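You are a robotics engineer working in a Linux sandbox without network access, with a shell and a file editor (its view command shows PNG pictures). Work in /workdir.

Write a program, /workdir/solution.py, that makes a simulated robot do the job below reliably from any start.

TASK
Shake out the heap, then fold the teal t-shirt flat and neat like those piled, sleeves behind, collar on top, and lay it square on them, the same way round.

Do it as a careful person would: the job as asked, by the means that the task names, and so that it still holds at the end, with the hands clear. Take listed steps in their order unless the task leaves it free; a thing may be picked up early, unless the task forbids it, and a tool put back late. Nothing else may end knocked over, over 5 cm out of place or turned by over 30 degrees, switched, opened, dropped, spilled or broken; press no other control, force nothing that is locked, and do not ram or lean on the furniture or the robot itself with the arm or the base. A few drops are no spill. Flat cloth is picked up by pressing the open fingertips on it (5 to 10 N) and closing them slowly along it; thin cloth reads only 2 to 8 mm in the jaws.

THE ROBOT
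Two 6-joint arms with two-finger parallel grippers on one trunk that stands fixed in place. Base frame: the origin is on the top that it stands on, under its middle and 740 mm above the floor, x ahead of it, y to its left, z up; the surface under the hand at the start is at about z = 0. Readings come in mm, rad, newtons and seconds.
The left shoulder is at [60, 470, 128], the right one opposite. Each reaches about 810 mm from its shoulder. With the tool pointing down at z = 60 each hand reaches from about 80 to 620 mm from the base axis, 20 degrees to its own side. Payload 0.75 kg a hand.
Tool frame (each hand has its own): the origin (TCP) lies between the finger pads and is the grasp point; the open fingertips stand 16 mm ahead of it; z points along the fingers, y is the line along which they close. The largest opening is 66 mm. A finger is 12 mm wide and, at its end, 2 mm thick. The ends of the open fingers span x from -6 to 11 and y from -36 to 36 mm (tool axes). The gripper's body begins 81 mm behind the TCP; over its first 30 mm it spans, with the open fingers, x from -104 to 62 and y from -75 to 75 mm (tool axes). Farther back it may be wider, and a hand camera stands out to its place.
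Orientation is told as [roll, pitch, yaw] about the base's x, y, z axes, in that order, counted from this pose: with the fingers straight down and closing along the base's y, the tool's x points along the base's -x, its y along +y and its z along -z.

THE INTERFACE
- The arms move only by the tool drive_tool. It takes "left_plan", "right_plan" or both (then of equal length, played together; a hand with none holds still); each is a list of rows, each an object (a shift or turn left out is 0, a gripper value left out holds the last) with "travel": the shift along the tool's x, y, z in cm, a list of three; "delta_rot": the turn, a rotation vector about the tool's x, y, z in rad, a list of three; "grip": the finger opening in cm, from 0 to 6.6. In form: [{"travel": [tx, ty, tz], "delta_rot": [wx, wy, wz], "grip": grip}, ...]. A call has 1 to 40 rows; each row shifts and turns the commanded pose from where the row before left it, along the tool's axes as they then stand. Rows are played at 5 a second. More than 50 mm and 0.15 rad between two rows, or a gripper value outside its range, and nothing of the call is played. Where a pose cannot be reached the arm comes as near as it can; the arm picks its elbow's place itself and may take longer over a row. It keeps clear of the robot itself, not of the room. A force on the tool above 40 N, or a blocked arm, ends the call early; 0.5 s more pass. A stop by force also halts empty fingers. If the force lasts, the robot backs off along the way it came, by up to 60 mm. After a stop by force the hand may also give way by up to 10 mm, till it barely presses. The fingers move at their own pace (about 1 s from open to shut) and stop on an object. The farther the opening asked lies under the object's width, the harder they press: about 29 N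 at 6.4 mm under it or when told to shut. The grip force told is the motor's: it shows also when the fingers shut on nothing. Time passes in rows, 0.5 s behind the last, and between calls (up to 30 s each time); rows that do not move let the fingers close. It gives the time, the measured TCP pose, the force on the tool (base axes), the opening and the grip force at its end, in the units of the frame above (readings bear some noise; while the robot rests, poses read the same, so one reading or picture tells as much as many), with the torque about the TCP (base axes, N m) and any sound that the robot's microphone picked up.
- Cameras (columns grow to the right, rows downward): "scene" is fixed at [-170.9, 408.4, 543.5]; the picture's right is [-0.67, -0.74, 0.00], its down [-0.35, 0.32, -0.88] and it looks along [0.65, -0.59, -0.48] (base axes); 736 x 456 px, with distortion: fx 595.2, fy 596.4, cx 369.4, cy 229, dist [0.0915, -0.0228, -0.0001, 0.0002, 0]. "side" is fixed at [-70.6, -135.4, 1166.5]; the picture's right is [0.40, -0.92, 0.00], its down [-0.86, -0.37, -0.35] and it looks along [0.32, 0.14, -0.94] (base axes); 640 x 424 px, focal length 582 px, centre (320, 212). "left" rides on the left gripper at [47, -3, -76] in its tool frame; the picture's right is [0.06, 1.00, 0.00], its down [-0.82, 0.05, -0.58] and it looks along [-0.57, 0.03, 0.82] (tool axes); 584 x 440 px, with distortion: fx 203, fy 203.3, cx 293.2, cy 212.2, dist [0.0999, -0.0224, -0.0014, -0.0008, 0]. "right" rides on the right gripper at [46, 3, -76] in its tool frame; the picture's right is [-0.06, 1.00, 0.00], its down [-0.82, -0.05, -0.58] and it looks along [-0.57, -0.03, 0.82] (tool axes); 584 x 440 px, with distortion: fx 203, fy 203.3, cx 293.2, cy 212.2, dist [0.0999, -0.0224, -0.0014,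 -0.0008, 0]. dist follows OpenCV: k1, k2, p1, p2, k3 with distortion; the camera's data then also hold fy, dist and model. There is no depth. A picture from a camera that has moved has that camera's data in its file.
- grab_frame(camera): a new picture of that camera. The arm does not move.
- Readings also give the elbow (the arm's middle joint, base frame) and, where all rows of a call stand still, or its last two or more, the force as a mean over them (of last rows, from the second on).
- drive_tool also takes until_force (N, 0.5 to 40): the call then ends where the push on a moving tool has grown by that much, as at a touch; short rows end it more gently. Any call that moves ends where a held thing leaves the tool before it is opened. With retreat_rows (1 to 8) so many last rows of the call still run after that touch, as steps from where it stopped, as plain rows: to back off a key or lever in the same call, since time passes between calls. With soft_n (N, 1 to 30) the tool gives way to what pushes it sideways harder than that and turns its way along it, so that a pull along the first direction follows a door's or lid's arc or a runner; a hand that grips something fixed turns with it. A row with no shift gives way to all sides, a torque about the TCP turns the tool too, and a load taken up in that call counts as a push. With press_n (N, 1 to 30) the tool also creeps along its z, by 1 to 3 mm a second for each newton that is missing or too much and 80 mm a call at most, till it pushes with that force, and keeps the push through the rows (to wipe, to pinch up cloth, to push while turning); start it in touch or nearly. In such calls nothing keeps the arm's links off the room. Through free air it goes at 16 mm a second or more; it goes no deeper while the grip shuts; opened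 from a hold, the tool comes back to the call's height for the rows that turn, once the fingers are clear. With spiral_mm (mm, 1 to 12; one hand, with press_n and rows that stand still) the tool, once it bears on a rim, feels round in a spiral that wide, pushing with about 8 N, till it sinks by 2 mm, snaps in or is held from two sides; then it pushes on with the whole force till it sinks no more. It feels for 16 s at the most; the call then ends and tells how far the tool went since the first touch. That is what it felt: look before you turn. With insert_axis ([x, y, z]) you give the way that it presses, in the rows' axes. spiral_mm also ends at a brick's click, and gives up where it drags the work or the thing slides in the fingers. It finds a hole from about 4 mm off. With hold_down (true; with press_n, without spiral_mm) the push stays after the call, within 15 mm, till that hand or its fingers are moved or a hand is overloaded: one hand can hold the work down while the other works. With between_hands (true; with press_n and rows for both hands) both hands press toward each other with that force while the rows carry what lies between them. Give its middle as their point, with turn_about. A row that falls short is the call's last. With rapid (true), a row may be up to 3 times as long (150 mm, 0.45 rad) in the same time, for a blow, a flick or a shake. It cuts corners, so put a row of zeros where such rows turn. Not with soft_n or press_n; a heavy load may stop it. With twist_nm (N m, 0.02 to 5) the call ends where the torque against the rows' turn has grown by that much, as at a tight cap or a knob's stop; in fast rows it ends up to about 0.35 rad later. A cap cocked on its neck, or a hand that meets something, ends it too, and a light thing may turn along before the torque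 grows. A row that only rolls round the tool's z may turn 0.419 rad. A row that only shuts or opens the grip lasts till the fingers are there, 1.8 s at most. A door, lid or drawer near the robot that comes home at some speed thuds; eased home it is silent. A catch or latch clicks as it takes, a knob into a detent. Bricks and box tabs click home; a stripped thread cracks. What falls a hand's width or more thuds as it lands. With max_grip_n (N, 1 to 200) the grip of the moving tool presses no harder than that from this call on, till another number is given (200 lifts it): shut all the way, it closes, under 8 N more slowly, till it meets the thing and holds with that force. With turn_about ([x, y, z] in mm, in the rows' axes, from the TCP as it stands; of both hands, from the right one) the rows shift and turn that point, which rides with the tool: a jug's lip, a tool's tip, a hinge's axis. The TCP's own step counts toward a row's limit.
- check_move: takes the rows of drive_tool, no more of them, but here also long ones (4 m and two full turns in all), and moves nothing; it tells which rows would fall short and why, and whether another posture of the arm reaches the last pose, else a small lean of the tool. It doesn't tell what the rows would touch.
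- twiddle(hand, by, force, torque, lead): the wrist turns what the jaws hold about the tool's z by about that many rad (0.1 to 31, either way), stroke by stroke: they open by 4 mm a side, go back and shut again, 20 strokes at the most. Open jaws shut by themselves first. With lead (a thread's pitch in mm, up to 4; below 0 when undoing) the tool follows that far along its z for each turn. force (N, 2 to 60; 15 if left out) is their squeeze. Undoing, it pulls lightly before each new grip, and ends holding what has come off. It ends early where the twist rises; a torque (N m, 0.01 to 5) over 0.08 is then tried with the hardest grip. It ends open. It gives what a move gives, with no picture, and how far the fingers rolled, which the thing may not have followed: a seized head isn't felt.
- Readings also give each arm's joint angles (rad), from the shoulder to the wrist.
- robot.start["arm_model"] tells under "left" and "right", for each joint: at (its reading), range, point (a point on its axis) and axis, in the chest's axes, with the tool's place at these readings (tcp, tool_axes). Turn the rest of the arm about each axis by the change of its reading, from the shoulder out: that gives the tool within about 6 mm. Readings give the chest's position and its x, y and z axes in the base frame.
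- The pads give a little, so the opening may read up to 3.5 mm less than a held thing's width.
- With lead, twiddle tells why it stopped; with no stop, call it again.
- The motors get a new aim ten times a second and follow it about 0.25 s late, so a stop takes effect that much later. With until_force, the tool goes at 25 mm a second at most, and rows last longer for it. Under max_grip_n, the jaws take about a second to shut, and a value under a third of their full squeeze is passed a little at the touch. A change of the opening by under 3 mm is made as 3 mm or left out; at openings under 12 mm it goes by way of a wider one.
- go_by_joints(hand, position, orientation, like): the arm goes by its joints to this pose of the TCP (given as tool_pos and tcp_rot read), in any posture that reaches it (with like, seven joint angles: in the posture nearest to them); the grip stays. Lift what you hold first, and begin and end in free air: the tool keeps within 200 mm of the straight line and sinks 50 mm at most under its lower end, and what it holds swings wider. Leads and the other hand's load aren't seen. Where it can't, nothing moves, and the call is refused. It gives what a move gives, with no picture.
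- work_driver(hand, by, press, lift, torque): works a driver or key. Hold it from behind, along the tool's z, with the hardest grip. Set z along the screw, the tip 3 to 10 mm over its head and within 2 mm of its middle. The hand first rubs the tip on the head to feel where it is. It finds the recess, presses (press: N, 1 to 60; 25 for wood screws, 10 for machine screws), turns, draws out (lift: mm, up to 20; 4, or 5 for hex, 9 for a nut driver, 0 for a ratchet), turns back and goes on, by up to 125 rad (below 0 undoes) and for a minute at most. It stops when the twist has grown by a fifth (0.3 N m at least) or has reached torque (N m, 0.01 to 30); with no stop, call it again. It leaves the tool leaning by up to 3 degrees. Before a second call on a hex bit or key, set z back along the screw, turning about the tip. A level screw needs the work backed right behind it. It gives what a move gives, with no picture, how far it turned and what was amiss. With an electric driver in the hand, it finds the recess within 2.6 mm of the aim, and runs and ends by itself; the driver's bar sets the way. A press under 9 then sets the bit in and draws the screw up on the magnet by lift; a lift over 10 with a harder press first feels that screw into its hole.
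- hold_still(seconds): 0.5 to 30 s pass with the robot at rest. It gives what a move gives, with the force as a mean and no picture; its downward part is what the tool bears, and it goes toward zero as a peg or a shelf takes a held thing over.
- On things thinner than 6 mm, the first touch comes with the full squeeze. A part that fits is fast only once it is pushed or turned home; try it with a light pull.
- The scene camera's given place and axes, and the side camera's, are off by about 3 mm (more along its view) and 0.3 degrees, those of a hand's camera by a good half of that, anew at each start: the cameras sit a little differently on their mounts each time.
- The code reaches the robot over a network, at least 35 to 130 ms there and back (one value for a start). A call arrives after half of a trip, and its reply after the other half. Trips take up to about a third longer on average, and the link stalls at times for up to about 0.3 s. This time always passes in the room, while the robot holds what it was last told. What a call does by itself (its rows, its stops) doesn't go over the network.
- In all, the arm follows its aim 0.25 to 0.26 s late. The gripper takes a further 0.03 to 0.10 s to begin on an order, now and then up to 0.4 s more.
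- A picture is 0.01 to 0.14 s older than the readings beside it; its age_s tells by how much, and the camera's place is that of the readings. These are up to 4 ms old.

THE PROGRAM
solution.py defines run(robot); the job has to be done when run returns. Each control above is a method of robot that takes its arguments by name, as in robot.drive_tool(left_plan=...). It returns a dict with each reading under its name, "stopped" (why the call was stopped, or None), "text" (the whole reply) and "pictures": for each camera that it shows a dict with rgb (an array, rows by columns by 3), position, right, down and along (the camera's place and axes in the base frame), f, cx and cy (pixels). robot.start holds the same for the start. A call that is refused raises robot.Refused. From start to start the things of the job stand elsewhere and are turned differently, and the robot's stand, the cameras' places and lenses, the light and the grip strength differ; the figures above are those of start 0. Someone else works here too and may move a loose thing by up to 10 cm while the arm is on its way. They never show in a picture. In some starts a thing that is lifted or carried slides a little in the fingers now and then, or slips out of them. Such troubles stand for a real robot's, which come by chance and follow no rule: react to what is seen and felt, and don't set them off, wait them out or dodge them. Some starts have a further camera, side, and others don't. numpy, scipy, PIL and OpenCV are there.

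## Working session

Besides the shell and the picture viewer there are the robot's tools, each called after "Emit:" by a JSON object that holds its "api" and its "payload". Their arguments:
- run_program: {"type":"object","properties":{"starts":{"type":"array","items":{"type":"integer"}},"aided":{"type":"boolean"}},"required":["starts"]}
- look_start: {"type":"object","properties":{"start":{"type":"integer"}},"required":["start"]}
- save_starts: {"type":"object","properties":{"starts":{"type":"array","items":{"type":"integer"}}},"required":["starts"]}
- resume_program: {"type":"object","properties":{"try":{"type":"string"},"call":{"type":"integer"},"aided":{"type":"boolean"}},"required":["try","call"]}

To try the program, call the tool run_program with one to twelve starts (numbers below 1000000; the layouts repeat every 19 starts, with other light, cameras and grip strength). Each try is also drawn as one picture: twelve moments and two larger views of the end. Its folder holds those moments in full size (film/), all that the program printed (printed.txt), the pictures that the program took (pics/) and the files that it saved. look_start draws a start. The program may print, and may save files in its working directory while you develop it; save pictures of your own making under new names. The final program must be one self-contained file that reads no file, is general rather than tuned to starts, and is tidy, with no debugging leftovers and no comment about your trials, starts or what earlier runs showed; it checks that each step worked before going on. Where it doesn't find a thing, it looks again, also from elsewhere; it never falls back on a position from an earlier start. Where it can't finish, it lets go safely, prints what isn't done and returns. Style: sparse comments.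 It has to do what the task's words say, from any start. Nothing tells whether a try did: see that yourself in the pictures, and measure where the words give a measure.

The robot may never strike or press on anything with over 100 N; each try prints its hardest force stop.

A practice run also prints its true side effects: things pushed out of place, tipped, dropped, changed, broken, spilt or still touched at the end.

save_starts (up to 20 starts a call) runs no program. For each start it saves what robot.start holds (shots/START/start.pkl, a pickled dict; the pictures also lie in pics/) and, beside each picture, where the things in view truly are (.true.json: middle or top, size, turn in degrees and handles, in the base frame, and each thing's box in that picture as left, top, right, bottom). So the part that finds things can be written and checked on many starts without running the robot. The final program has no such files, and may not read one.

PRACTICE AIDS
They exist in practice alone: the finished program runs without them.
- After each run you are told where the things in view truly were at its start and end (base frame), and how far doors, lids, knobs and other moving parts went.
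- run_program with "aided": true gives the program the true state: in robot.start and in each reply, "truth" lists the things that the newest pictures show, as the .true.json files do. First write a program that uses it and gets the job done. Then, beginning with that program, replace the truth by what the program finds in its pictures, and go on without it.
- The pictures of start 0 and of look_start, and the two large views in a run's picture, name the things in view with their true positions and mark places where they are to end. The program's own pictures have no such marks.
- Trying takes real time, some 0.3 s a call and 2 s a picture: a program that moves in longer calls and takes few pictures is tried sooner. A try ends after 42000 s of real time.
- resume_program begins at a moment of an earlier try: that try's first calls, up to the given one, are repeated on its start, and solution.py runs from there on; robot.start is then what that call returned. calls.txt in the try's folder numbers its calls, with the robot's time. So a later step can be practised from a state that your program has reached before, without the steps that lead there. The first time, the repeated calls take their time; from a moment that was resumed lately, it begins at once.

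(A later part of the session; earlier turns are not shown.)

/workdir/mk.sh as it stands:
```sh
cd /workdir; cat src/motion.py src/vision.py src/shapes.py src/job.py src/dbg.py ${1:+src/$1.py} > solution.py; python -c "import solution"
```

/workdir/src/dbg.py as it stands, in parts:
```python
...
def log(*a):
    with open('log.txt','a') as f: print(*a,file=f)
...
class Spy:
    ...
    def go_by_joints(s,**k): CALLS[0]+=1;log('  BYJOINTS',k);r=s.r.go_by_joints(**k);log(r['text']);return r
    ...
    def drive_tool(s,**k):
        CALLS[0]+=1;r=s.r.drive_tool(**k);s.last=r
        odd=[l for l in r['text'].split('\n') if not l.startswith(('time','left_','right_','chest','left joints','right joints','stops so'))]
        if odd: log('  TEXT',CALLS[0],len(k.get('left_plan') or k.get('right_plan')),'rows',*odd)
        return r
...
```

```bash
cd /workdir; cat src/vision.py
```

```text
CELL = 2.0
MAP_X, MAP_Y = np.meshgrid(np.arange(800, -440, -CELL), np.arange(760, -760, -CELL), indexing="ij")
MAP_XY = np.stack([MAP_X, MAP_Y], -1)
WOOD = np.array([170.0, 131.0, 75.0])


def cells(points):
    """Map column and row of places on the table."""
    points = np.asarray(points, float)
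    return np.stack([MAP_Y[0, 0] - points[..., 1], MAP_X[0, 0] - points[..., 0]], -1) / CELL


def places(pixels):
    pixels = np.asarray(pixels, float)
    return np.stack([MAP_X[0, 0] - CELL * pixels[..., 1], MAP_Y[0, 0] - CELL * pixels[..., 0]], -1)


def sample(field, points):
    u, v = np.moveaxis(cells(points), -1, 0)
    return ndimage.map_coordinates(field, [np.ravel(v), np.ravel(u)], output=float, order=1,
                                   mode="nearest").reshape(np.shape(u))


def morph(mask, operation, radius):
    size = 2 * int(round(radius / CELL)) + 1
    disc = cv2.getStructuringElement(cv2.MORPH_ELLIPSE, (size, size))
    return cv2.morphologyEx(mask.astype(np.uint8), operation, disc) > 0


def area(mask):
    return float(mask.sum()) * CELL**2


def patches(mask, least):
    """The connected parts of mask that have at least that area, largest first."""
    labels, _ = ndimage.label(mask)
    sizes = np.bincount(labels.ravel())[1:] * CELL**2
    return [labels == k + 1 for k in np.argsort(-sizes) if sizes[k] >= least]


def hull(points):
    mask = np.zeros(MAP_X.shape, np.uint8)
    cv2.fillConvexPoly(mask, cv2.convexHull(np.round(cells(points)).astype(np.int32)), 1)
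    return mask > 0


def depth_inside(mask):
    """The distance to mask's edge, below zero outside."""
    inside, outside = (cv2.distanceTransform(m.astype(np.uint8), cv2.DIST_L2, 0) for m in (mask, ~mask))
    return np.where(mask, inside - 0.5, 0.5 - outside) * CELL


def near(centre, radius):
    return np.hypot(MAP_X - centre[0], MAP_Y - centre[1]) < radius


def is_teal(rgb):
    r, g, b = np.moveaxis(rgb.astype(np.float32), -1, 0)
    return (g - r > 0.09 * (g + r) + 4) & (b > 0.4 * g) & (b < 1.4 * g)


def warmth(rgb):
    r, g, b = np.moveaxis(rgb.astype(np.float32), -1, 0)
    return (r - b) * (r >= g)


def wood_colour(rgb):
    """The median colour of the warmest part of a picture, or None if it shows little wood."""
    pixels = rgb[::3, ::3].reshape(-1, 3).astype(float)
    pixels = pixels[(warmth(pixels) > 35) & (pixels.max(1) < 250)]
    if len(pixels) < 1500:
        return None
    share = warmth(pixels) / pixels[:, 0]
    return np.median(pixels[share >= np.median(share)], axis=0)


class View:
    """A picture with its camera's pose."""

    def __init__(self, picture, gains=1.0):
        self.rgb = np.clip(picture["rgb"] * gains, 0, 255).astype(np.uint8)
        self.position = np.array(picture["position"], float)
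        self.axes = np.array([picture["right"], picture["down"], picture["along"]], float).T
        self.focal = np.array([picture["f"], picture.get("fy", picture["f"])], float)
        self.centre = np.array([picture["cx"], picture["cy"]], float)
        self.dist = picture.get("dist", [0.0] * 5)
        warm = warmth(self.rgb)
        self.wood_warmth = float(np.percentile(np.r_[warm[warm > 35], 100], 80))

    def moved(self, rotation, shift, mount=np.zeros(6)):
        view = object.__new__(View)
        view.__dict__.update(self.__dict__)
        view.position = rotation @ (self.position + self.axes @ mount[3:]) + shift
        view.axes = rotation @ self.axes @ turn(mount[:3])
        return view

    def remounted(self, mount):
        return self.moved(np.eye(3), 0.0, mount)

    def project(self, points):
        d = (np.asarray(points, float) - self.position) @ self.axes
        depth = np.maximum(d[..., 2], 1e-3)
        x, y = d[..., 0] / depth, d[..., 1] / depth
        k1, k2, p1, p2, k3 = self.dist
        behind = x * x + y * y > 3.0
        r2 = np.minimum(x * x + y * y, 3.0)
        gain = 1 + r2 * (k1 + r2 * (k2 + r2 * k3))
        pixels = np.stack([x * gain + 2 * p1 * x * y + p2 * (r2 + 2 * x * x),
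                           y * gain + 2 * p2 * x * y + p1 * (r2 + 2 * y * y)], -1) * self.focal + self.centre
        pixels[behind] = -99.0
        return pixels

    def plan(self, height=0.0, most_slant=1.6):
        """The picture laid on the map, true for things at that height. Black where unseen."""
        within = near(self.position, most_slant * (self.position[2] - height))
        pixels = np.full(MAP_XY.shape, -99, np.float32)
        pixels[within] = self.project(np.pad(MAP_XY[within], ((0, 0), (0, 1)), constant_values=height))
        inside = ((pixels > 1) & (pixels < np.array(self.rgb.shape[1::-1]) - 2)).all(-1)
        return cv2.remap(self.rgb, pixels, None, cv2.INTER_LINEAR) * inside[..., None]

    def cast(self, points, height):
        """Where points appear on the plan for that height."""
        rays = np.asarray(points, float) - self.position
        return self.position[:2] + rays[..., :2] * (height - self.position[2]) / rays[..., 2:]

    def is_wood(self, plan, share=0.45):
        return warmth(plan) > share * self.wood_warmth


def grain(view, most_slant=1.6):
    """The fine pattern of the table top on the map, and where it is seen."""
    plan = view.plan(0.0, most_slant)
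    wood = morph(view.is_wood(plan), cv2.MORPH_CLOSE, 10)
    weight = (morph(wood, cv2.MORPH_ERODE, 5) & ~morph(is_teal(plan), cv2.MORPH_DILATE, 12)).astype(np.float32)
    light = np.log(cv2.cvtColor(plan, cv2.COLOR_RGB2GRAY).astype(np.float32) + 5) * weight
    fine, coarse = (cv2.GaussianBlur(light, (0, 0), s) / (cv2.GaussianBlur(weight, (0, 0), s) + 1e-3) for s in (0.8, 5))
    return (fine - coarse) * weight, weight


def grain_matches(reference, view, search, half=22):
    """Pixels of view and the places on the table that they show."""
    pattern, seen = grain(view)
    usable = np.minimum(*(cv2.blur(m, (2 * half + 1,) * 2) for m in (seen, reference[1]))) > 0.75
    edge = half + search
    here, there = [], []
    for v, u in np.argwhere(usable[edge:-edge:14, edge:-edge:14]) * 14 + edge:
        score = cv2.matchTemplate(reference[0][v - edge:v + edge + 1, u - edge:u + edge + 1],
                                  pattern[v - half:v + half + 1, u - half:u + half + 1], cv2.TM_CCOEFF_NORMED)
        j, i = np.unravel_index(score.argmax(), score.shape)
        if score[j, i] < 0.45 or min(i, j) == 0 or max(i, j) == 2 * search:
            continue
        s = score[j - 1:j + 2, i - 1:i + 2].astype(float)
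        mixed = (s[0, 2] + s[2, 0] - s[0, 0] - s[2, 2]) / 4
        sharpness = np.array([[2 * s[1, 1] - s[1, 0] - s[1, 2], mixed], [mixed, 2 * s[1, 1] - s[0, 1] - s[2, 1]]])
        if np.linalg.eigvalsh(sharpness)[0] > 0.002:
            fraction = np.linalg.solve(sharpness, [(s[1, 2] - s[1, 0]) / 2, (s[2, 1] - s[0, 1]) / 2])
            here.append([u, v])
            there.append([u + i - search, v + j - search] + np.clip(fraction, -1, 1))
    if len(here) < 12:
        return None
    here, there = (np.pad(places(p), ((0, 0), (0, 1))) for p in (here, there))
    return view.project(here), there


def register(reference, view, searches=(22, 8, 4), spread=(0.08, 20.0)):
    """The change of view's pose that lays its table pattern on the reference, with the matches."""
    mount, scale = np.zeros(6), np.repeat(spread, 3)
    for search in searches:
        found = grain_matches(reference, view.remounted(mount), search)
        if found is None:
            return None
        pixels, points = found
        for tolerance in (8, 3, 1.5) if search > 4 else (1,):
            mount = least_squares(lambda x: np.r_[(view.remounted(x).project(points) - pixels).ravel(), x / scale],
                                  mount, loss="cauchy", f_scale=tolerance, x_scale=scale).x
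    good = np.linalg.norm(view.remounted(mount).project(points) - pixels, axis=1) < 2.0
    if good.sum() < 12 or good.mean() < 0.6:
        return None
    return mount, pixels[good], points[good]


def hand_view(arm, view, joints, errors, mount):
    return view.moved(*arm.correction(joints, errors), mount)


def fit_arm(arm, samples):
    """Joint offsets and camera mount from pictures matched to the table."""
    spread = np.array([0.015, 0.008, 0.008, 0.05, 0.05, 0.05, 6, 6, 3, 0.004, 0.004, 0.004, 1.5, 1.5, 1.5])

    def misfit(x):
        parts = [(hand_view(arm, view, joints, x[:9], x[9:]).project(points) - pixels).ravel() / np.sqrt(len(pixels) / 6)
                 for view, joints, pixels, points in samples]
        return np.concatenate(parts + [x / spread])

    x = least_squares(misfit, np.r_[arm.errors, arm.mount], x_scale=spread, loss="soft_l1").x
    arm.errors, arm.mount = x[:9], x[9:]


class Sight:
    """What several views together show at one height: cloth is what one sees teal and none sees as table."""

    def __init__(self, views, height, pile=None, most_slant=1.3):
        self.views, self.height, self.pile = views, height, pile
        teal, self.wood, self.white = (np.zeros(MAP_X.shape, bool) for _ in range(3))
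        self.seen = near((0, 0), 60)
        for view in views:
            plan = view.plan(height, most_slant)
            clear = ~morph(hull(view.cast(pile.corners(), height)), cv2.MORPH_DILATE, 5) if pile else True
            green = is_teal(plan)
            print_ = prints(plan, green)
            teal |= (green | print_) & clear
            self.white |= print_ & clear
            for patch in patches(morph(view.is_wood(plan) & ~print_, cv2.MORPH_OPEN, 2), 1500):
                self.wood |= patch
            self.seen |= green | print_ | view.is_wood(plan, 0.2)
        self.seen |= self.wood
        self.teal = morph(ndimage.binary_fill_holes(teal & ~self.wood), cv2.MORPH_OPEN, 4)
        self.cloth = (patches(self.teal, 5000) or [np.zeros_like(teal)])[0]
        self.points = MAP_XY[self.cloth]
        self.depth = depth_inside(self.cloth)

    def inward(self, place, distance):
        """The point that lies so much deeper in the cloth than place."""
        ring = np.array([heading(angle) for angle in np.arange(8) * np.pi / 4])
        return place + distance * unit(sample(self.depth, place + 12 * ring) @ ring)


def prints(plan, teal):
    """Where a plan shows the flower print: white petals on the cloth and what they enclose."""
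    bright = plan.min(-1) > 2.2 * np.median(np.r_[plan[teal].min(-1), 30]) + 15
    found = np.zeros_like(teal)
    labels, _ = ndimage.label(ndimage.binary_fill_holes(morph(teal, cv2.MORPH_CLOSE, 2)) & ~teal)
    for k, box in enumerate(ndimage.find_objects(labels)):
        hole = labels[box] == k + 1
        if 200 < area(hole) < 12000 and bright[box][hole].mean() > 0.45:
            found[box] |= hole
    return found


class Eyes:
    """The cameras. Hand pictures are tied to one another by the grain of the table."""

    POSES = [(300, 260, 230, -0.9, -0.1, 0.2), (250, 170, 190, -2.0, 0.1, 0.2), (330, 160, 210, -2.3, -0.1, -0.25),
             (150, 190, 190, -1.2, -0.25, 0.1), (200, 160, 200, 0.0, -0.3, -0.3), (300, 230, 340, -0.6, 0.25, -0.1),
             (140, 300, 280, -1.9, -0.2, -0.3), (360, 400, 300, 0.0, 0.2, 0.0)]

    def __init__(self, mover):
        self.mover = mover
        self.overhead = ["side"] if "side" in mover.reply["pictures"] else []
        self.atlas = None
        self.casts = {}

    def grab(self, camera):
        """A new view, with the camera's colour cast taken out by the colour of the table."""
        picture = self.mover.robot.grab_frame(camera=camera)["pictures"][camera]
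        colours = self.casts.setdefault(camera, [])
        colour = wood_colour(picture["rgb"])
        if colour is not None:
            colours.append(colour)
        return View(picture, WOOD / np.median(colours or [WOOD], axis=0))

    def extend(self, view):
        pattern, seen = grain(view, 1.2)
        self.atlas = np.where(self.atlas[1] > 0, self.atlas[0], pattern), np.maximum(self.atlas[1], seen)

    def calibrate(self):
        """Measure how far each hand truly lies from its readings. Returns the views taken."""
        arms = self.mover.arms
        self.mover.go({arm: arm.route(at(arm.shoulder + [210, 30 * arm.side, 0], 300), yaw=0.3 * arm.side,
                                      lean=UPRIGHT, grip=OPEN) for arm in arms})
        fixed = [self.grab(camera) for camera in self.overhead + ["scene"]]
        self.atlas = grain(fixed[0], 2.5)
        shots = {arm: [] for arm in arms}
        for x, y, z, yaw, *lean in self.POSES:
            self.mover.go({arm: [dict(tip=np.array([x, y * arm.side, z]), yaw=yaw * arm.side,
                                      lean=np.multiply(lean, [1, arm.side])), {}] for arm in arms})
            for arm in arms:
                shots[arm].append((self.grab(arm.name), arm.joints(*arm.reading)))
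        for _ in range(2):
            views = []
            for arm in arms:
                samples = []
                for view, joints in shots[arm]:
                    guess = hand_view(arm, view, joints, arm.errors, arm.mount)
                    found = register(self.atlas, guess)
                    if found:
                        samples.append((view, joints, *found[1:]))
                        views.append(guess.remounted(found[0]))
                fit_arm(arm, samples)
            for view in views:
                self.extend(view)
        return fixed + (views or [hand_view(arm, *shot, arm.errors, arm.mount) for arm in arms for shot in shots[arm]])

    def from_hand(self, arm):
        view = hand_view(arm, self.grab(arm.name), arm.joints(*arm.reading), arm.errors, arm.mount)
        found = register(self.atlas, view, (8, 4), (0.01, 3.0))
        if found:
            view = view.remounted(found[0])
            self.extend(view)
        return view

    def glance(self, arms):
        return [self.from_hand(arm) for arm in arms] + [self.grab(camera) for camera in self.overhead]

    def perch(self, arm, centre, height, back, swing):
        """Steps to a pose from which the hand's camera looks down on centre."""
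        angle = arm.azimuth(centre) + swing * arm.side
        radius = np.clip(arm.distance(centre) - back, 190, 430)
        place = arm.shoulder[:2] + radius * heading(angle)
        place = unit(place) * max(norm(place), 210)
        tilt = np.arctan2(norm(centre - place) + 47, height + 92) - 0.15
        yaw = arm.azimuth(place) + wrap(bearing(centre - place) - arm.azimuth(place))
        rise = [dict(tip=at(arm.tip, 130))] if arm.tip[2] < 125 else []
        return rise, dict(tip=at(place, height), yaw=yaw, lean=unit(centre - place) * min(tilt, 0.6), grip=OPEN)

    def look(self, centre, arms=None, height=360.0, back=200.0, swing=0.0):
        arms = arms or self.mover.arms
        poses = {arm: self.perch(arm, np.asarray(centre, float), height, back, swing) for arm in arms}
        if any(rise for rise, _ in poses.values()):
            self.mover.go({arm: rise for arm, (rise, _) in poses.items() if rise})
        self.mover.travel({arm: pose for arm, (_, pose) in poses.items()})
        self.mover.settle(arms)
        return self.glance(arms)
```

```bash
cd /workdir; cat > src/e24.py <<'EOF'

def experiment(robot):
    def show(tag,r):
        log(tag,*[f"{h} {np.array(r[h+'_tool_pos'])} {np.round(np.array(r[h+'_tcp_rot'])*1000)}" for h in('left','right')],r['stopped'])
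    def rows(v,n,rot=(0,0,0)): return [dict(travel=[-v[0]/10,v[1]/10,-v[2]/10],delta_rot=list(rot))]*n
    Z=[dict(travel=[0,0,0])]
    r=robot.go_by_joints(hand='right',position=[250,-60,60],orientation=[0,0,0]);show('start',r)
    r=robot.go_by_joints(hand='left',position=[350,300,200],orientation=[0,0,0]);show('start',r)
    r=robot.drive_tool(right_plan=Z*2);show('still',r)
    r=robot.drive_tool(right_plan=rows((-30,0,0),7),left_plan=rows((0,10,0),7));show('in',r)
    r=robot.drive_tool(right_plan=Z*2);show('still',r)
    r=robot.drive_tool(right_plan=rows((30,0,0),7),left_plan=rows((0,-10,0),7));show('out',r)
    r=robot.go_by_joints(hand='right',position=[250,-60,60],orientation=[0,0,0]);show('start',r)
    r=robot.drive_tool(right_plan=rows((-30,0,0),7)+rows((30,0,0),7),left_plan=rows((0,10,0),7)+rows((0,-10,0),7));show('inout',r)
    r=robot.go_by_joints(hand='right',position=[450,-400,150],orientation=[0,0,0]);show('start',r)
    r=robot.drive_tool(right_plan=rows((40,0,0),7));show('far',r)
    r=robot.drive_tool(right_plan=Z*2);show('still',r)
    r=robot.drive_tool(right_plan=rows((-40,0,0),7));show('back',r)
    r=robot.go_by_joints(hand='right',position=[450,-400,150],orientation=[0,0,0]);show('start',r)
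    r=robot.drive_tool(right_plan=rows((40,0,0),7)+rows((-40,0,0),7));show('farback',r)
    # small shortfall, then a long way, to see whether the axes are the commanded or the measured ones
    r=robot.go_by_joints(hand='right',position=[250,-60,60],orientation=[0,0,0]);show('start',r)
    r=robot.drive_tool(right_plan=rows((10,-30,20),10));show('ref away',r)
    r=robot.drive_tool(right_plan=rows((-10,30,-20),10));show('ref back',r)
    for k in range(16):
        r=robot.drive_tool(right_plan=rows((-10,0,0),1));show(f'step {k}',r)
        if 'out of reach' in r['text'] or r['stopped']: break
    r=robot.drive_tool(right_plan=rows((10*(k+1)/4,0,0),4));show('back',r)
    r=robot.drive_tool(right_plan=rows((10,-30,20),10));show('away',r)
EOF
./mk.sh e24; grep -h "out of reach" runs/03[6-9]_*/log.txt | cut -c1-260 | sed 's/TEXT [0-9]* //' | sort | uniq -c | sort -rn | head -50
```

```text
      7   1 rows left hand out of reach, approached as far as the arm can: row 1 (row 1: the arm would meet the robot's body; short by 5.0 mm and 0.07 rad)
      2 PRINT out of reach, approached as far as the arm can: row 1 (row 1: the arm would meet the robot's body
      1 PRINT out of reach, approached as far as the arm can: row 2 (row 2: the arm would meet the robot's body
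      1   SETBACK pinch out of reach, approached as far as the arm can: row 2 (row 2: the arm would meet the robot's body
      1   SETBACK pinch out of reach, approached as far as the arm can: row 1 (row 1: the arm would meet the robot's body
      1   SETBACK carry_over out of reach, approached as far as the arm can: row 1 (row 1: the arm would meet the robot's body
      1   9 rows right hand out of reach, approached as far as the arm can: row 1 (row 1: the arm can't take that pose from this posture; short by 30.0 mm and 0.017 rad)
      1   6 rows right hand out of reach, approached as far as the arm can: row 3 (row 3: the arm can't take that pose from this posture; short by 9.0 mm and 0.087 rad)
      1   6 rows right hand out of reach, approached as far as the arm can: row 2 (row 2: the arm would meet the robot's body; short by 13.0 mm and 0.0 rad)
      1   4 rows right hand out of reach, approached as far as the arm can: row 1 (row 1: the arm would meet the robot's body; short by 9.0 mm and 0.122 rad)
      1   3 rows right hand out of reach, approached as far as the arm can: row 3 (row 3: the arm would meet the robot's body; short by 5.0 mm and 0.0 rad)
      1   3 rows right hand out of reach, approached as far as the arm can: row 3 (row 3: the arm would meet the robot's body; short by 4.0 mm and 0.0 rad)
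      1   3 rows right hand out of reach, approached as far as the arm can: row 3 (row 3: the arm would meet the robot's body; short by 12.0 mm and 0.0 rad)
      1   3 rows right hand out of reach, approached as far as the arm can: row 2 (row 2: the arm would meet the robot's body; short by 25.0 mm and 0.0 rad)
      1   3 rows right hand out of reach, approached as far as the arm can: row 1 (row 1: the arm would meet the robot's body; short by 14.0 mm and 0.0 rad)
      1   3 rows left hand out of reach, approached as far as the arm can: row 3 (row 3: the arm would meet the robot's body; short by 15.0 mm and 0.0 rad)
      1   28 rows right hand out of reach, approached as far as the arm can: row 1 (row 1: the arm can't take that pose from this posture; short by 10.0 mm and 0.122 rad)
      1   26 rows right hand out of reach, approached as far as the arm can: row 1 (row 1: the arm can't take that pose from this posture; short by 18.0 mm and 0.122 rad)
      1   14 rows right hand out of reach, approached as far as the arm can: row 3 (row 3: the arm can't take that pose from this posture; short by 13.0 mm and 0.035 rad)
      1   11 rows left hand out of reach, approached as far as the arm can: row 1 (row 1: the arm can't take that pose from this posture; short by 5.0 mm and 0.017 rad)
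      1   10 rows right hand out of reach, approached as far as the arm can: row 7 (row 7: the arm would meet the robot's body; short by 11.0 mm and 0.122 rad)
      1   10 rows right hand out of reach, approached as far as the arm can: row 1 (row 1: the arm can't take that pose from this posture; short by 27.0 mm and 0.017 rad)
      1   10 rows left hand out of reach, approached as far as the arm can: row 9 (row 9: joint 2 at its end (1 is at the shoulder); short by 4.0 mm and 0.0 rad)
      1   1 rows left hand out of reach, approached as far as the arm can: row 1 (row 1: the arm would meet the robot's body; short by 6.0 mm and 0.07 rad)
```

Emit:
{"api": "run_program", "payload": {"starts": [0]}}

```text
start 0: the program ran to its end; ended at 47 s after 35 calls; force stops 0; side effects: none; picture: runs/040_start0/film.png
truly, at the start (base frame, mm): teal t-shirt middle [247.0, 31.0, 32.0], its own corners (two of the hem, then the upper outer ends) [[301.0, -27.0, 1.0], [249.0, 23.0, 1.0], [292.0, 132.0, 1.0], [223.0, -60.0, 1.0]], the middle of its top edge [212.0, 110.0, 5.0], 21% lying open; folded teal t-shirt middle [506.0, 256.0, 31.0], turned 69.0 degrees; folded teal t-shirt middle [508.0, 253.0, 10.0], turned 67.0 degrees
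truly, at the end (base frame, mm): teal t-shirt middle [203.0, 21.0, 24.0], its own corners (two of the hem, then the upper outer ends) [[263.0, -59.0, 2.0], [232.0, 11.0, 2.0], [298.0, 97.0, 1.0], [123.0, -37.0, 1.0]], the middle of its top edge [222.0, 111.0, 5.0], 24% lying open; folded teal t-shirt middle [506.0, 256.0, 31.0], turned 69.0 degrees; folded teal t-shirt middle [508.0, 253.0, 10.0], turned 67.0 degrees
```

```bash
cd /workdir; cut -c1-330 runs/040_start0/log.txt
```

```text
cwd /workdir/runs/040_start0
  BYJOINTS {'hand': 'right', 'position': [250, -60, 60], 'orientation': [0, 0, 0]}
time: 1.4
left_tool_pos: [308.9, 170.4, 289.9]
left_tcp_rot: [0.01, 0.012, -0.004]
left_wrist_force: [2.1, -1.4, 2.0]
left_wrist_torque: [-0.03, 0.11, -0.04]
left_opening: 65.9
left_grasp_force: 0.1
left_joint angles: [0.876, 0.143, 0.0, 1.18, 0.002, 1.834, 0.873]
left_elbow: [125.1, 392.0, 416.0]
right_tool_pos: [250.0, -61.0, 58.3]
right_tcp_rot: [-0.007, 0.003, 0.005]
right_wrist_force: [0.8, 1.7, 4.8]
right_wrist_torque: [-0.26, 0.2, -0.02]
right_opening: 65.9
right_grasp_force: 0.2
right_joint angles: [1.136, 0.422, 0.0, 1.557, 0.002, 1.171, 1.127]
right_elbow: [135.0, -308.8, 377.1]
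chest position: [0.0, -0.0, 128.1]
chest axes: [[1.0, 0.0, 0.0], [0.0, 1.0, 0.0], [0.0, 0.0, 1.0]]
start left [308.9 170.4 289.9] [10. 12. -4.] right [250.  -61.   58.3] [-7.  3.  5.] None
  BYJOINTS {'hand': 'left', 'position': [350, 300, 200], 'orientation': [0, 0, 0]}
time: 2.9
left_tool_pos: [350.7, 298.4, 192.7]
left_tcp_rot: [0.012, 0.021, -0.004]
left_wrist_force: [10.5, -7.0, 4.0]
left_wrist_torque: [0.15, 0.27, 0.06]
left_opening: 65.9
left_grasp_force: 0.1
left_joint angles: [0.532, -0.047, 0.0, 1.745, 0.0, 1.47, 0.529]
left_elbow: [98.9, 447.0, 431.0]
right_tool_pos: [249.8, -61.5, 56.9]
right_tcp_rot: [-0.009, 0.005, 0.005]
right_wrist_force: [1.6, 3.0, 4.1]
right_wrist_torque: [-0.29, 0.17, -0.04]
right_opening: 65.9
right_grasp_force: 0.0
right_joint angles: [1.136, 0.424, 0.0, 1.56, 0.002, 1.168, 1.129]
right_elbow: [135.0, -308.8, 377.1]
chest position: [0.0, -0.0, 128.1]
chest axes: [[1.0, 0.0, 0.0], [0.0, 1.0, 0.0], [0.0, 0.0, 1.0]]
start left [350.7 298.4 192.7] [12. 21. -4.] right [249.8 -61.5  56.9] [-9.  5.  5.] None
still left [350.4 298.5 192.5] [12. 21. -4.] right [249.8 -61.6  56.7] [-9.  5.  5.] None
  TEXT 4 7 rows right hand out of reach, approached as far as the arm can: row 7 (row 7: the arm would meet the robot's body; short by 17.0 mm and 0.0 rad)
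in left [350.2 368.9 193.9] [ 9. 21. -4.] right [ 57.8 -63.7  49.1] [-33.   0.   2.] None
still left [350.1 369.  193.8] [ 9. 21. -4.] right [ 57.8 -63.8  49.2] [-33.   0.   2.] None
out left [346.5 302.3 193.7] [ 9. 14. -3.] right [265.8 -63.9  53.6] [-15.   9.  -3.] None
  BYJOINTS {'hand': 'right', 'position': [250, -60, 60], 'orientation': [0, 0, 0]}
time: 9.7
left_tool_pos: [347.2, 301.9, 193.7]
left_tcp_rot: [0.007, 0.014, -0.003]
left_wrist_force: [-9.4, 5.3, -5.8]
left_wrist_torque: [-0.11, -0.21, -0.03]
left_opening: 65.9
left_grasp_force: 0.0
left_joint angles: [0.529, -0.072, 0.0, 1.768, 0.0, 1.461, 0.524]
left_elbow: [93.1, 450.9, 431.8]
right_tool_pos: [249.2, -62.6, 46.9]
right_tcp_rot: [-0.032, 0.014, 0.001]
right_wrist_force: [6.1, 12.6, -1.3]
right_wrist_torque: [-0.29, 0.13, 0.05]
right_opening: 65.9
right_grasp_force: 0.0
right_joint angles: [1.136, 0.449, 0.0, 1.555, 0.0, 1.173, 1.133]
right_elbow: [136.9, -302.9, 372.0]
chest position: [0.0, -0.0, 128.1]
chest axes: [[1.0, 0.0, 0.0], [0.0, 1.0, 0.0], [0.0, 0.0, 1.0]]
start left [347.2 301.9 193.7] [ 7. 14. -3.] right [249.2 -62.6  46.9] [-32.  14.   1.] None
  TEXT 8 14 rows right hand out of reach, approached as far as the arm can: row 7 (row 7: the arm would meet the robot's body; short by 19.0 mm and 0.0 rad)
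inout left [350.6 368.8 193.6] [ 9. 21. -4.] right [ 58.2 -62.4  47.9] [-33.   0.   2.] None
  BYJOINTS {'hand': 'right', 'position': [450, -400, 150], 'orientation': [0, 0, 0]}
time: 14.0
left_tool_pos: [350.8, 369.7, 193.1]
left_tcp_rot: [0.009, 0.021, -0.004]
left_wrist_force: [10.0, -4.7, 2.5]
left_wrist_torque: [0.19, 0.27, 0.02]
left_opening: 65.9
left_grasp_force: 0.0
left_joint angles: [0.332, -0.148, 0.0, 1.855, 0.0, 1.457, 0.328]
left_elbow: [74.1, 464.9, 434.0]
right_tool_pos: [446.9, -399.8, 135.9]
right_tcp_rot: [-0.007, 0.037, -0.004]
right_wrist_force: [2.2, 0.2, -6.5]
right_wrist_torque: [0.08, -0.35, 0.01]
right_opening: 65.9
right_grasp_force: 0.0
right_joint angles: [0.18, 0.175, 0.0, 1.658, 0.0, 1.346, 0.182]
right_elbow: [169.0, -449.7, 413.0]
chest position: [0.0, -0.0, 128.1]
chest axes: [[1.0, 0.0, 0.0], [0.0, 1.0, 0.0], [0.0, 0.0, 1.0]]
start left [350.8 369.7 193.1] [ 9. 21. -4.] right [ 446.9 -399.8  135.9] [-7. 37. -4.] None
  TEXT 10 7 rows right hand out of reach, approached as far as the arm can: row 5 (row 5: the arm is stretched; short by 31.0 mm and 0.0 rad)
far left [350.7 369.9 193. ] [ 9. 21. -4.] right [ 619.1 -398.5  140.4] [-4. 18.  0.] None
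still left [350.6 369.9 193. ] [ 9. 21. -4.] right [ 619.1 -398.6  140.5] [-4. 18.  0.] None
back left [350.4 370.  192.9] [ 7. 21. -4.] right [ 339.7 -401.7  144.5] [-5. 21. -2.] None
  BYJOINTS {'hand': 'right', 'position': [450, -400, 150], 'orientation': [0, 0, 0]}
time: 20.4
left_tool_pos: [350.3, 370.1, 192.9]
left_tcp_rot: [0.007, 0.021, -0.002]
left_wrist_force: [7.2, -2.0, 2.4]
left_wrist_torque: [0.13, 0.19, 0.0]
left_opening: 65.9
left_grasp_force: 0.0
left_joint angles: [0.332, -0.15, 0.0, 1.857, 0.0, 1.457, 0.328]
left_elbow: [73.1, 464.9, 434.0]
right_tool_pos: [446.0, -399.8, 143.7]
right_tcp_rot: [-0.003, 0.016, -0.002]
right_wrist_force: [-11.0, -2.1, -3.7]
right_wrist_torque: [0.05, -0.36, -0.04]
right_opening: 65.9
right_grasp_force: 0.0
right_joint angles: [0.18, 0.154, 0.0, 1.66, 0.0, 1.346, 0.182]
right_elbow: [162.9, -451.2, 415.2]
chest position: [0.0, -0.0, 128.1]
chest axes: [[1.0, 0.0, 0.0], [0.0, 1.0, 0.0], [0.0, 0.0, 1.0]]
start left [350.3 370.1 192.9] [ 7. 21. -2.] right [ 446.  -399.8  143.7] [-3. 16. -2.] None
  TEXT 14 14 rows right hand out of reach, approached as far as the arm can: row 5 (row 5: the arm is stretched; short by 32.0 mm and 0.0 rad)
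farback left [350.  370.6 193. ] [ 7. 21. -2.] right [ 618.2 -399.   141.5] [-4. 19. -2.] None
  BYJOINTS {'hand': 'right', 'position': [250, -60, 60], 'orientation': [0, 0, 0]}
time: 24.7
left_tool_pos: [349.9, 370.6, 193.0]
left_tcp_rot: [0.007, 0.021, -0.002]
left_wrist_force: [6.3, -1.7, 2.3]
left_wrist_torque: [0.09, 0.14, 0.0]
left_opening: 65.9
left_grasp_force: 0.1
left_joint angles: [0.332, -0.152, 0.0, 1.859, 0.0, 1.456, 0.328]
left_elbow: [73.0, 465.9, 434.0]
right_tool_pos: [249.9, -62.8, 45.7]
right_tcp_rot: [-0.033, 0.016, 0.0]
right_wrist_force: [6.6, 14.7, -2.0]
right_wrist_torque: [-0.35, 0.15, 0.01]
right_opening: 65.9
right_grasp_force: 0.0
right_joint angles: [1.134, 0.452, 0.0, 1.555, 0.0, 1.173, 1.133]
right_elbow: [137.8, -303.0, 372.0]
chest position: [0.0, -0.0, 128.1]
chest axes: [[1.0, 0.0, 0.0], [0.0, 1.0, 0.0], [0.0, 0.0, 1.0]]
start left [349.9 370.6 193. ] [ 7. 21. -2.] right [249.9 -62.8  45.7] [-33.  16.   0.] None
ref away left [349.8 370.7 193.1] [ 7. 19. -2.] right [ 350.1 -359.4  249.6] [-12.  28.  -3.] None
ref back left [349.7 370.8 193.2] [ 7. 19. -2.] right [246.7 -67.1  52.7] [-23.  11.   2.] None
step 0 left [349.7 370.8 193.2] [ 7. 19. -2.] right [240.5 -63.1  52.1] [-19.   9.  -2.] None
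step 1 left [349.7 370.8 193.2] [ 7. 19. -2.] right [230.2 -63.6  47.5] [-29.  12.  -1.] None
step 2 left [349.7 370.8 193.2] [ 7. 19. -2.] right [220.5 -63.1  45.9] [-33.  12.  -2.] None
step 3 left [349.7 370.8 193.2] [ 7. 19. -2.] right [210.5 -62.9  46.6] [-33.  12.  -2.] None
step 4 left [349.6 370.8 193.3] [ 7. 19. -2.] right [200.7 -62.6  47.1] [-33.  10.  -2.] None
step 5 left [349.6 370.9 193.3] [ 7. 19. -2.] right [190.5 -62.5  47.6] [-33.  10.  -2.] None
step 6 left [349.6 370.9 193.3] [ 7. 19. -2.] right [180.5 -63.1  47.5] [-33.  10.  -2.] None
step 7 left [349.6 370.9 193.3] [ 7. 19. -2.] right [170.1 -63.2  47. ] [-33.   8.  -1.] None
step 8 left [349.6 370.9 193.4] [ 7. 19. -2.] right [160.2 -63.2  48. ] [-33.   8.   0.] None
step 9 left [349.6 370.9 193.4] [ 7. 17. -2.] right [150.8 -62.9  47.8] [-33.   7.  -1.] None
step 10 left [349.6 370.9 193.4] [ 7. 17. -2.] right [141.1 -63.1  48.2] [-33.   7.  -1.] None
step 11 left [349.6 370.9 193.4] [ 7. 17. -2.] right [131.1 -62.5  48.5] [-33.   5.  -2.] None
step 12 left [349.5 370.9 193.5] [ 7. 17. -2.] right [120.3 -62.7  48.7] [-33.   5.   0.] None
step 13 left [349.5 371.  193.5] [ 7. 17. -2.] right [111.1 -63.6  48. ] [-33.   4.   0.] None
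step 14 left [349.5 371.  193.5] [ 7. 17. -2.] right [101.  -63.2  48.6] [-33.   4.   0.] None
step 15 left [349.5 371.  193.5] [ 7. 17. -2.] right [ 90.9 -63.1  48. ] [-33.   4.   0.] None
back left [349.5 370.9 193.5] [ 7. 17. -2.] right [247.8 -64.6  53.6] [-16.   7.  -5.] None
away left [349.5 370.9 193.6] [ 7. 17. -2.] right [ 350.7 -358.3  250.4] [-12.  28.  -3.] None
```

```bash
cd /workdir; cat > src/e24.py <<'EOF'

def experiment(robot):
    def show(tag,r):
        log(tag,*[f"{h} {np.array(r[h+'_tool_pos'])} {np.round(np.array(r[h+'_tcp_rot'])*1000)}" for h in('left','right')],r['stopped'])
    def rows(v,n,rot=(0,0,0)): return [dict(travel=[-v[0]/10,v[1]/10,-v[2]/10],delta_rot=list(rot))]*n
    Z=[dict(travel=[0,0,0])]
    s=robot.start;show('start',s)
    def trip():
        r=robot.drive_tool(right_plan=rows((0,-30,0),10),left_plan=rows((0,30,0),10));show('away',r)
        r=robot.drive_tool(right_plan=rows((0,30,0),10),left_plan=rows((0,-30,0),10));show('back',r)
        return r
    trip()
    for h in('left','right'): r=robot.go_by_joints(hand=h,position=list(s[h+'_tool_pos']),orientation=list(s[h+'_tcp_rot']),like=list(s[h+'_joint angles']))
    show('anchored',r);trip()
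    for h in('left','right'): r=robot.go_by_joints(hand=h,position=list(s[h+'_tool_pos']),orientation=[0,0,0])
    show('anchored0',r);trip()
    r=robot.go_by_joints(hand='right',position=[250,-250,50],orientation=[0,0,0]);show('low',r)
    for k in range(3):
        r=robot.drive_tool(right_plan=rows((0,0,-10),6),left_plan=rows((0,1,0),6),until_force=15);show('touch',r)
        r=robot.drive_tool(right_plan=Z*3);show('still',r)
        r=robot.drive_tool(right_plan=rows((0,0,15),2));show('up',r)
EOF
./mk.sh e24
```

```text
(no output)
```

Emit:
{"api": "run_program", "payload": {"starts": [0]}}

```text
start 0: the program ran to its end; ended at 35 s after 20 calls; force stops 0; side effects: none; picture: runs/041_start0/film.png
truly, at the start (base frame, mm): teal t-shirt middle [247.0, 31.0, 32.0], its own corners (two of the hem, then the upper outer ends) [[301.0, -27.0, 1.0], [249.0, 23.0, 1.0], [292.0, 132.0, 1.0], [223.0, -60.0, 1.0]], the middle of its top edge [212.0, 110.0, 5.0], 21% lying open; folded teal t-shirt middle [506.0, 256.0, 31.0], turned 69.0 degrees; folded teal t-shirt middle [508.0, 253.0, 10.0], turned 67.0 degrees
truly, at the end (base frame, mm): teal t-shirt middle [247.0, 31.0, 32.0], its own corners (two of the hem, then the upper outer ends) [[301.0, -27.0, 1.0], [249.0, 23.0, 1.0], [292.0, 132.0, 1.0], [223.0, -60.0, 1.0]], the middle of its top edge [212.0, 110.0, 5.0], 21% lying open; folded teal t-shirt middle [506.0, 256.0, 31.0], turned 69.0 degrees; folded teal t-shirt middle [508.0, 253.0, 10.0], turned 67.0 degrees
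```

```bash
cd /workdir; grep -v "^left_\|^right_\|^chest\|^time" runs/041_start0/log.txt | cut -c1-330
```

```text
cwd /workdir/runs/041_start0
start left [308.9 170.4 290. ] [10. 12. -4.] right [ 336.  -106.   235.6] [-12.  10.   5.] None
away left [312.5 471.  291.7] [ 2. 12. -2.] right [ 337.9 -405.3  236.5] [-5. 19.  4.] None
back left [307.3 172.1 290.4] [10. 12. -7.] right [ 334.7 -108.5  235.9] [-12.  10.   9.] None
  BYJOINTS {'hand': 'left', 'position': [308.9, 170.4, 290.0], 'orientation': [0.01, 0.012, -0.004], 'like': [0.876, 0.143, 0.0, 1.18, 0.003, 1.834, 0.873]}
  BYJOINTS {'hand': 'right', 'position': [336.0, -106.0, 235.6], 'orientation': [-0.012, 0.01, 0.005], 'like': [0.922, 0.37, 0.0, 1.035, 0.002, 1.752, 0.916]}
anchored left [308.6 170.2 286.2] [19. 19. -7.] right [ 335.7 -107.3  229.5] [-24.  19.   7.] None
away left [313.1 468.8 288.5] [ 9. 25. -5.] right [ 338.9 -404.4  233.6] [-16.  31.   5.] None
back left [309.  171.6 284.2] [24. 21. -8.] right [ 334.6 -108.1  228.4] [-26.  19.  10.] None
  BYJOINTS {'hand': 'left', 'position': [308.9, 170.4, 290.0], 'orientation': [0, 0, 0]}
  BYJOINTS {'hand': 'right', 'position': [336.0, -106.0, 235.6], 'orientation': [0, 0, 0]}
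anchored0 left [310.3 169.  283.9] [16. 14. -4.] right [ 335.4 -106.6  228.2] [-23.  17.   3.] None
away left [311.7 470.6 286.1] [ 5. 10.  2.] right [ 337.4 -404.2  231.2] [-7. 15. -2.] None
back left [307.1 171.8 283.6] [14. 12. -4.] right [ 334.5 -108.   227.7] [-16.  10.   4.] None
  BYJOINTS {'hand': 'right', 'position': [250, -250, 50], 'orientation': [0, 0, 0]}
low left [307.8 170.9 284. ] [14. 11. -4.] right [ 248.4 -250.7   44.6] [-19.  14.   0.] None
  TEXT 12 6 rows stopped in row 5 (right hand): the force on the tool changed by as much as was asked; the commanded pose now lies on the row's line, as far along as the tool got
touch left [308.7 171.7 284. ] [14. 11. -2.] right [ 249.1 -250.5   16.2] [-5.  2. -2.] stopped in row 5 (right hand): the force on the tool changed by as much as was asked; the commanded pose now lies on the row's line, as far along as the tool got
still left [308.7 171.6 284. ] [14. 11. -2.] right [ 248.8 -250.8   16.1] [-7.  3. -2.] None
up left [308.8 171.6 284.1] [14. 11. -2.] right [ 245.7 -254.2   40.8] [-19.  14.  -2.] None
  TEXT 15 6 rows stopped in row 5 (right hand): the force on the tool changed by as much as was asked; the commanded pose now lies on the row's line, as far along as the tool got
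touch left [309.6 172.8 283.1] [16. 12.  0.] right [ 249.2 -250.8   16.3] [-3.  0. -3.] stopped in row 5 (right hand): the force on the tool changed by as much as was asked; the commanded pose now lies on the row's line, as far along as the tool got
still left [309.5 172.8 283.2] [16. 12.  0.] right [ 248.8 -251.2   16.2] [-5.  2. -3.] None
up left [309.5 172.8 283.2] [16. 12.  0.] right [ 245.4 -255.1   40.7] [-19.  12.  -3.] None
  TEXT 18 6 rows stopped in row 5 (right hand): the force on the tool changed by as much as was asked; the commanded pose now lies on the row's line, as far along as the tool got
touch left [309.3 173.2 282.1] [19. 16.  0.] right [ 248.9 -251.2   16.3] [-5.  0. -2.] stopped in row 5 (right hand): the force on the tool changed by as much as was asked; the commanded pose now lies on the row's line, as far along as the tool got
still left [309.4 173.2 282.2] [19. 14.  0.] right [ 247.4 -253.1   16.2] [-14.   7.  -2.] None
up left [309.4 173.2 282.3] [19. 14.  0.] right [ 246.2 -254.3   41. ] [-26.  18.  -3.] None
```

```bash
cd /workdir; cat ln.py; cat ed.py; cat fi.py; cat fake.py | head -80
```

```text
from dv import *
import re
def nums(t): return [float(x) for x in re.findall(r'-?\d+\.?\d*',t)]
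s0=pickle.load(open('shots/0/start.pkl','rb'))
class R: start=s0;Refused=Exception
for r in sys.argv[1:]:
    st=pickle.load(open(f'runs/{r}/state.pkl','rb'));j=S.Job(R())
    j.pile=object.__new__(S.Pile);j.pile.__dict__.update(st['pile']);j.table=S.depth_inside(st['table'])
    L=open(f'runs/{r}/log.txt').read();n=nums(re.search(r'< (packet_frame|fold_half) Frame(.*)',L)[2]);packet=S.Frame(n[:2],np.radians(n[2]))
    aim, spot = j.aim(), packet.place((23, 0))
    path = [dict(tip=S.at(aim.place((s, 0)), j.pile.height + z), lean=-lean * aim.along)
                for s, z, lean in ((-266, 260, 0), (-266, 185, 0), (-221, 175, 0), (-161, 140, 0.1), (-106, 90, 0.3),
                                   (-61, 40, 0.6), (-36, 16, 0.6))]
    arm = j.arm_for(spot, path[-1]["tip"], aim.place((-180, 0)))
    arm.yaw=aim.angle-np.pi/2;arm.tip=path[0]['tip'];arm.lean=S.UPRIGHT
    p=j.eased({arm:path})[arm]
    print(r,arm.name,'dist %.0f'%arm.distance(path[-1]['tip']),[ (arm.axes_for(s['tip'],arm.yaw,s['lean'])[:2,2]@np.array([aim.along,aim.across]).T).round(2).tolist() for s in p[-3:]])
class Ed:
    def __init__(s,p): s.p='/workdir/src/'+p+'.py';s.s=open(s.p).read()
    def rep(s,a,b,n=1):
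        assert a in s.s,a
        s.s=s.s.replace(a,b,n);s.save()
    def between(s,a,b,new):
        i=s.s.index(a);j=s.s.index(b,i);s.s=s.s[:i]+new+s.s[j:];s.save()
    def save(s): open(s.p,'w').write(s.s)
"""final outlines by carving at two heights. fi.py zoom cols run..."""
from dv import *
from multiprocessing import Pool
z=float(sys.argv[1]);cols=int(sys.argv[2])
def one(f):
    d=load(f);p=d['pile'];fr=S.Frame(p.origin,p.angle+np.pi);vs=d['views']
    lo,hi=(S.Sight(vs,p.height+h).cloth for h in (2,24));m=lo&hi&S.near(p.origin,260)
    c=fr.coords(S.MAP_XY[m]);ext=[c[:,0].max()-p.length/2,-c[:,0].min()-p.length/2,c[:,1].max()-p.width/2,-c[:,1].min()-p.width/2]
    r,l=S.borders(c,-80,80);f0,c0=S.borders(c[:,::-1],-66,66)
    fl=S.locate_flower(vs,S.at(p.flower,62.))
    sv=np.stack(np.meshgrid(np.arange(160,-160,-1/z),np.arange(140,-140,-1/z),indexing='ij'),-1)
    px=lambda c:(int((140-c[1])*z),int((160-c[0])*z))
    v=min([v for v in vs if v.focal[0]<260],key=lambda v:S.norm(v.position[:2]-p.origin))
    P=np.pad(fr.place(sv),((0,0),(0,0),(0,1)),constant_values=60.)
    im=cv2.remap(v.rgb,v.project(P).astype(np.float32),None,cv2.INTER_CUBIC)
    im=np.clip(im*(125/np.percentile(im[S.is_teal(im)][:,1],60)),0,255).astype(np.uint8)
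    for mm,col in ((lo,(0,0,255)),(m,(255,255,0))):
        k=(S.sample(mm.astype(np.float32),fr.place(sv))>.5).astype(np.uint8);cv2.drawContours(im,cv2.findContours(k,cv2.RETR_EXTERNAL,cv2.CHAIN_APPROX_NONE)[0],-1,col,1)
    cv2.rectangle(im,px((p.length/2,p.width/2)),px((-p.length/2,-p.width/2)),(255,0,0),1)
    t=[f[5:8]+' '+f[14:-13]+' c%.0f f%.0f l%.0f r%.0f'%tuple(ext),'median f%.0f l%.0f r%.0f'%(-f0-p.length/2,l-p.width/2,-r-p.width/2),'none' if fl is None else 'fl %.0f %.0f z%.0f a%.2f'%(*(fr.coords(fl[:2])-fr.coords(p.flower)),fl[2],S.flower_area(vs,fl)/max(getattr(p,'flower_area',6150),1))]
    for i,x in enumerate(t): cv2.putText(im,x,(3,12+13*i),0,.42,(255,255,255),1)
    print(*t,[fr.coords(v.position[:2]).round().tolist() for v in vs if v.focal[0]<260]);return im
fs=[f for a in sys.argv[3:] for r in sorted(glob.glob('runs/'+a)) for f in sorted(glob.glob(r+'/*_final.pkl'))[-int(os.environ.get('K',4)):]]
sheet(Pool(2).map(one,fs),cols)
"""dry run of single steps on dumped states with an ideal robot"""
from dv import *
import traceback
class Fake:
    def __init__(s,start): s.start=start;s.job=None
    def drive_tool(s,**k):
        r=dict(s.start,stopped=None,text='')
        for a in s.job.arms:
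            tip,ax=a.command
            r[a.name+'_tool_pos']=tip-S.TIP*ax[:,2];r[a.name+'_tcp_rot']=S.Rot.from_matrix(ax@S.FINGERS_DOWN).as_euler('xyz')
            r[a.name+'_opening']=a.grip or 3.;r[a.name+'_wrist_force']=[0,0,12]
        return r
def job_from(f):
    r=Fake(pickle.load(open('/workdir/shots/0/start.pkl','rb')));j=r.job=S.Job(r)
    d=load(f);st=pickle.load(open(os.path.dirname(f)+'/state.pkl','rb'))
    j.pile=d['pile'];j.table=S.depth_inside(st['table']);j.station=d['station'];j.sight=S.Sight(d['views'],d['height'],j.pile)
    j.eyes.glance=lambda arms:d['views']
    return j
if __name__=='__main__':
    np.set_printoptions(precision=1,suppress=True)
    for f in [f for a in sys.argv[1:] for f in sorted(glob.glob('runs/'+a+'*.pkl'))]:
        j=job_from(f);j.plan_station();pg=j.plan_grasps;costs=[]
        def spy(g): r=pg(g);costs.append(round(r[1]) if r[0] else -1);return r
        j.plan_grasps=spy
        try:
            j.observe();hem=j.find_hem();fr=j.shirt_frame()
            what='flat' if fr else 'hem' if hem else 'spread'
            j.lay_flat(hem) if hem else j.spread()
            print(f[9:-4],what,'ok',costs)
        except S.Setback as e: print(f[9:-4],what,e,costs,[x.name for x in traceback.extract_tb(e.__traceback__)][1:4])
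```

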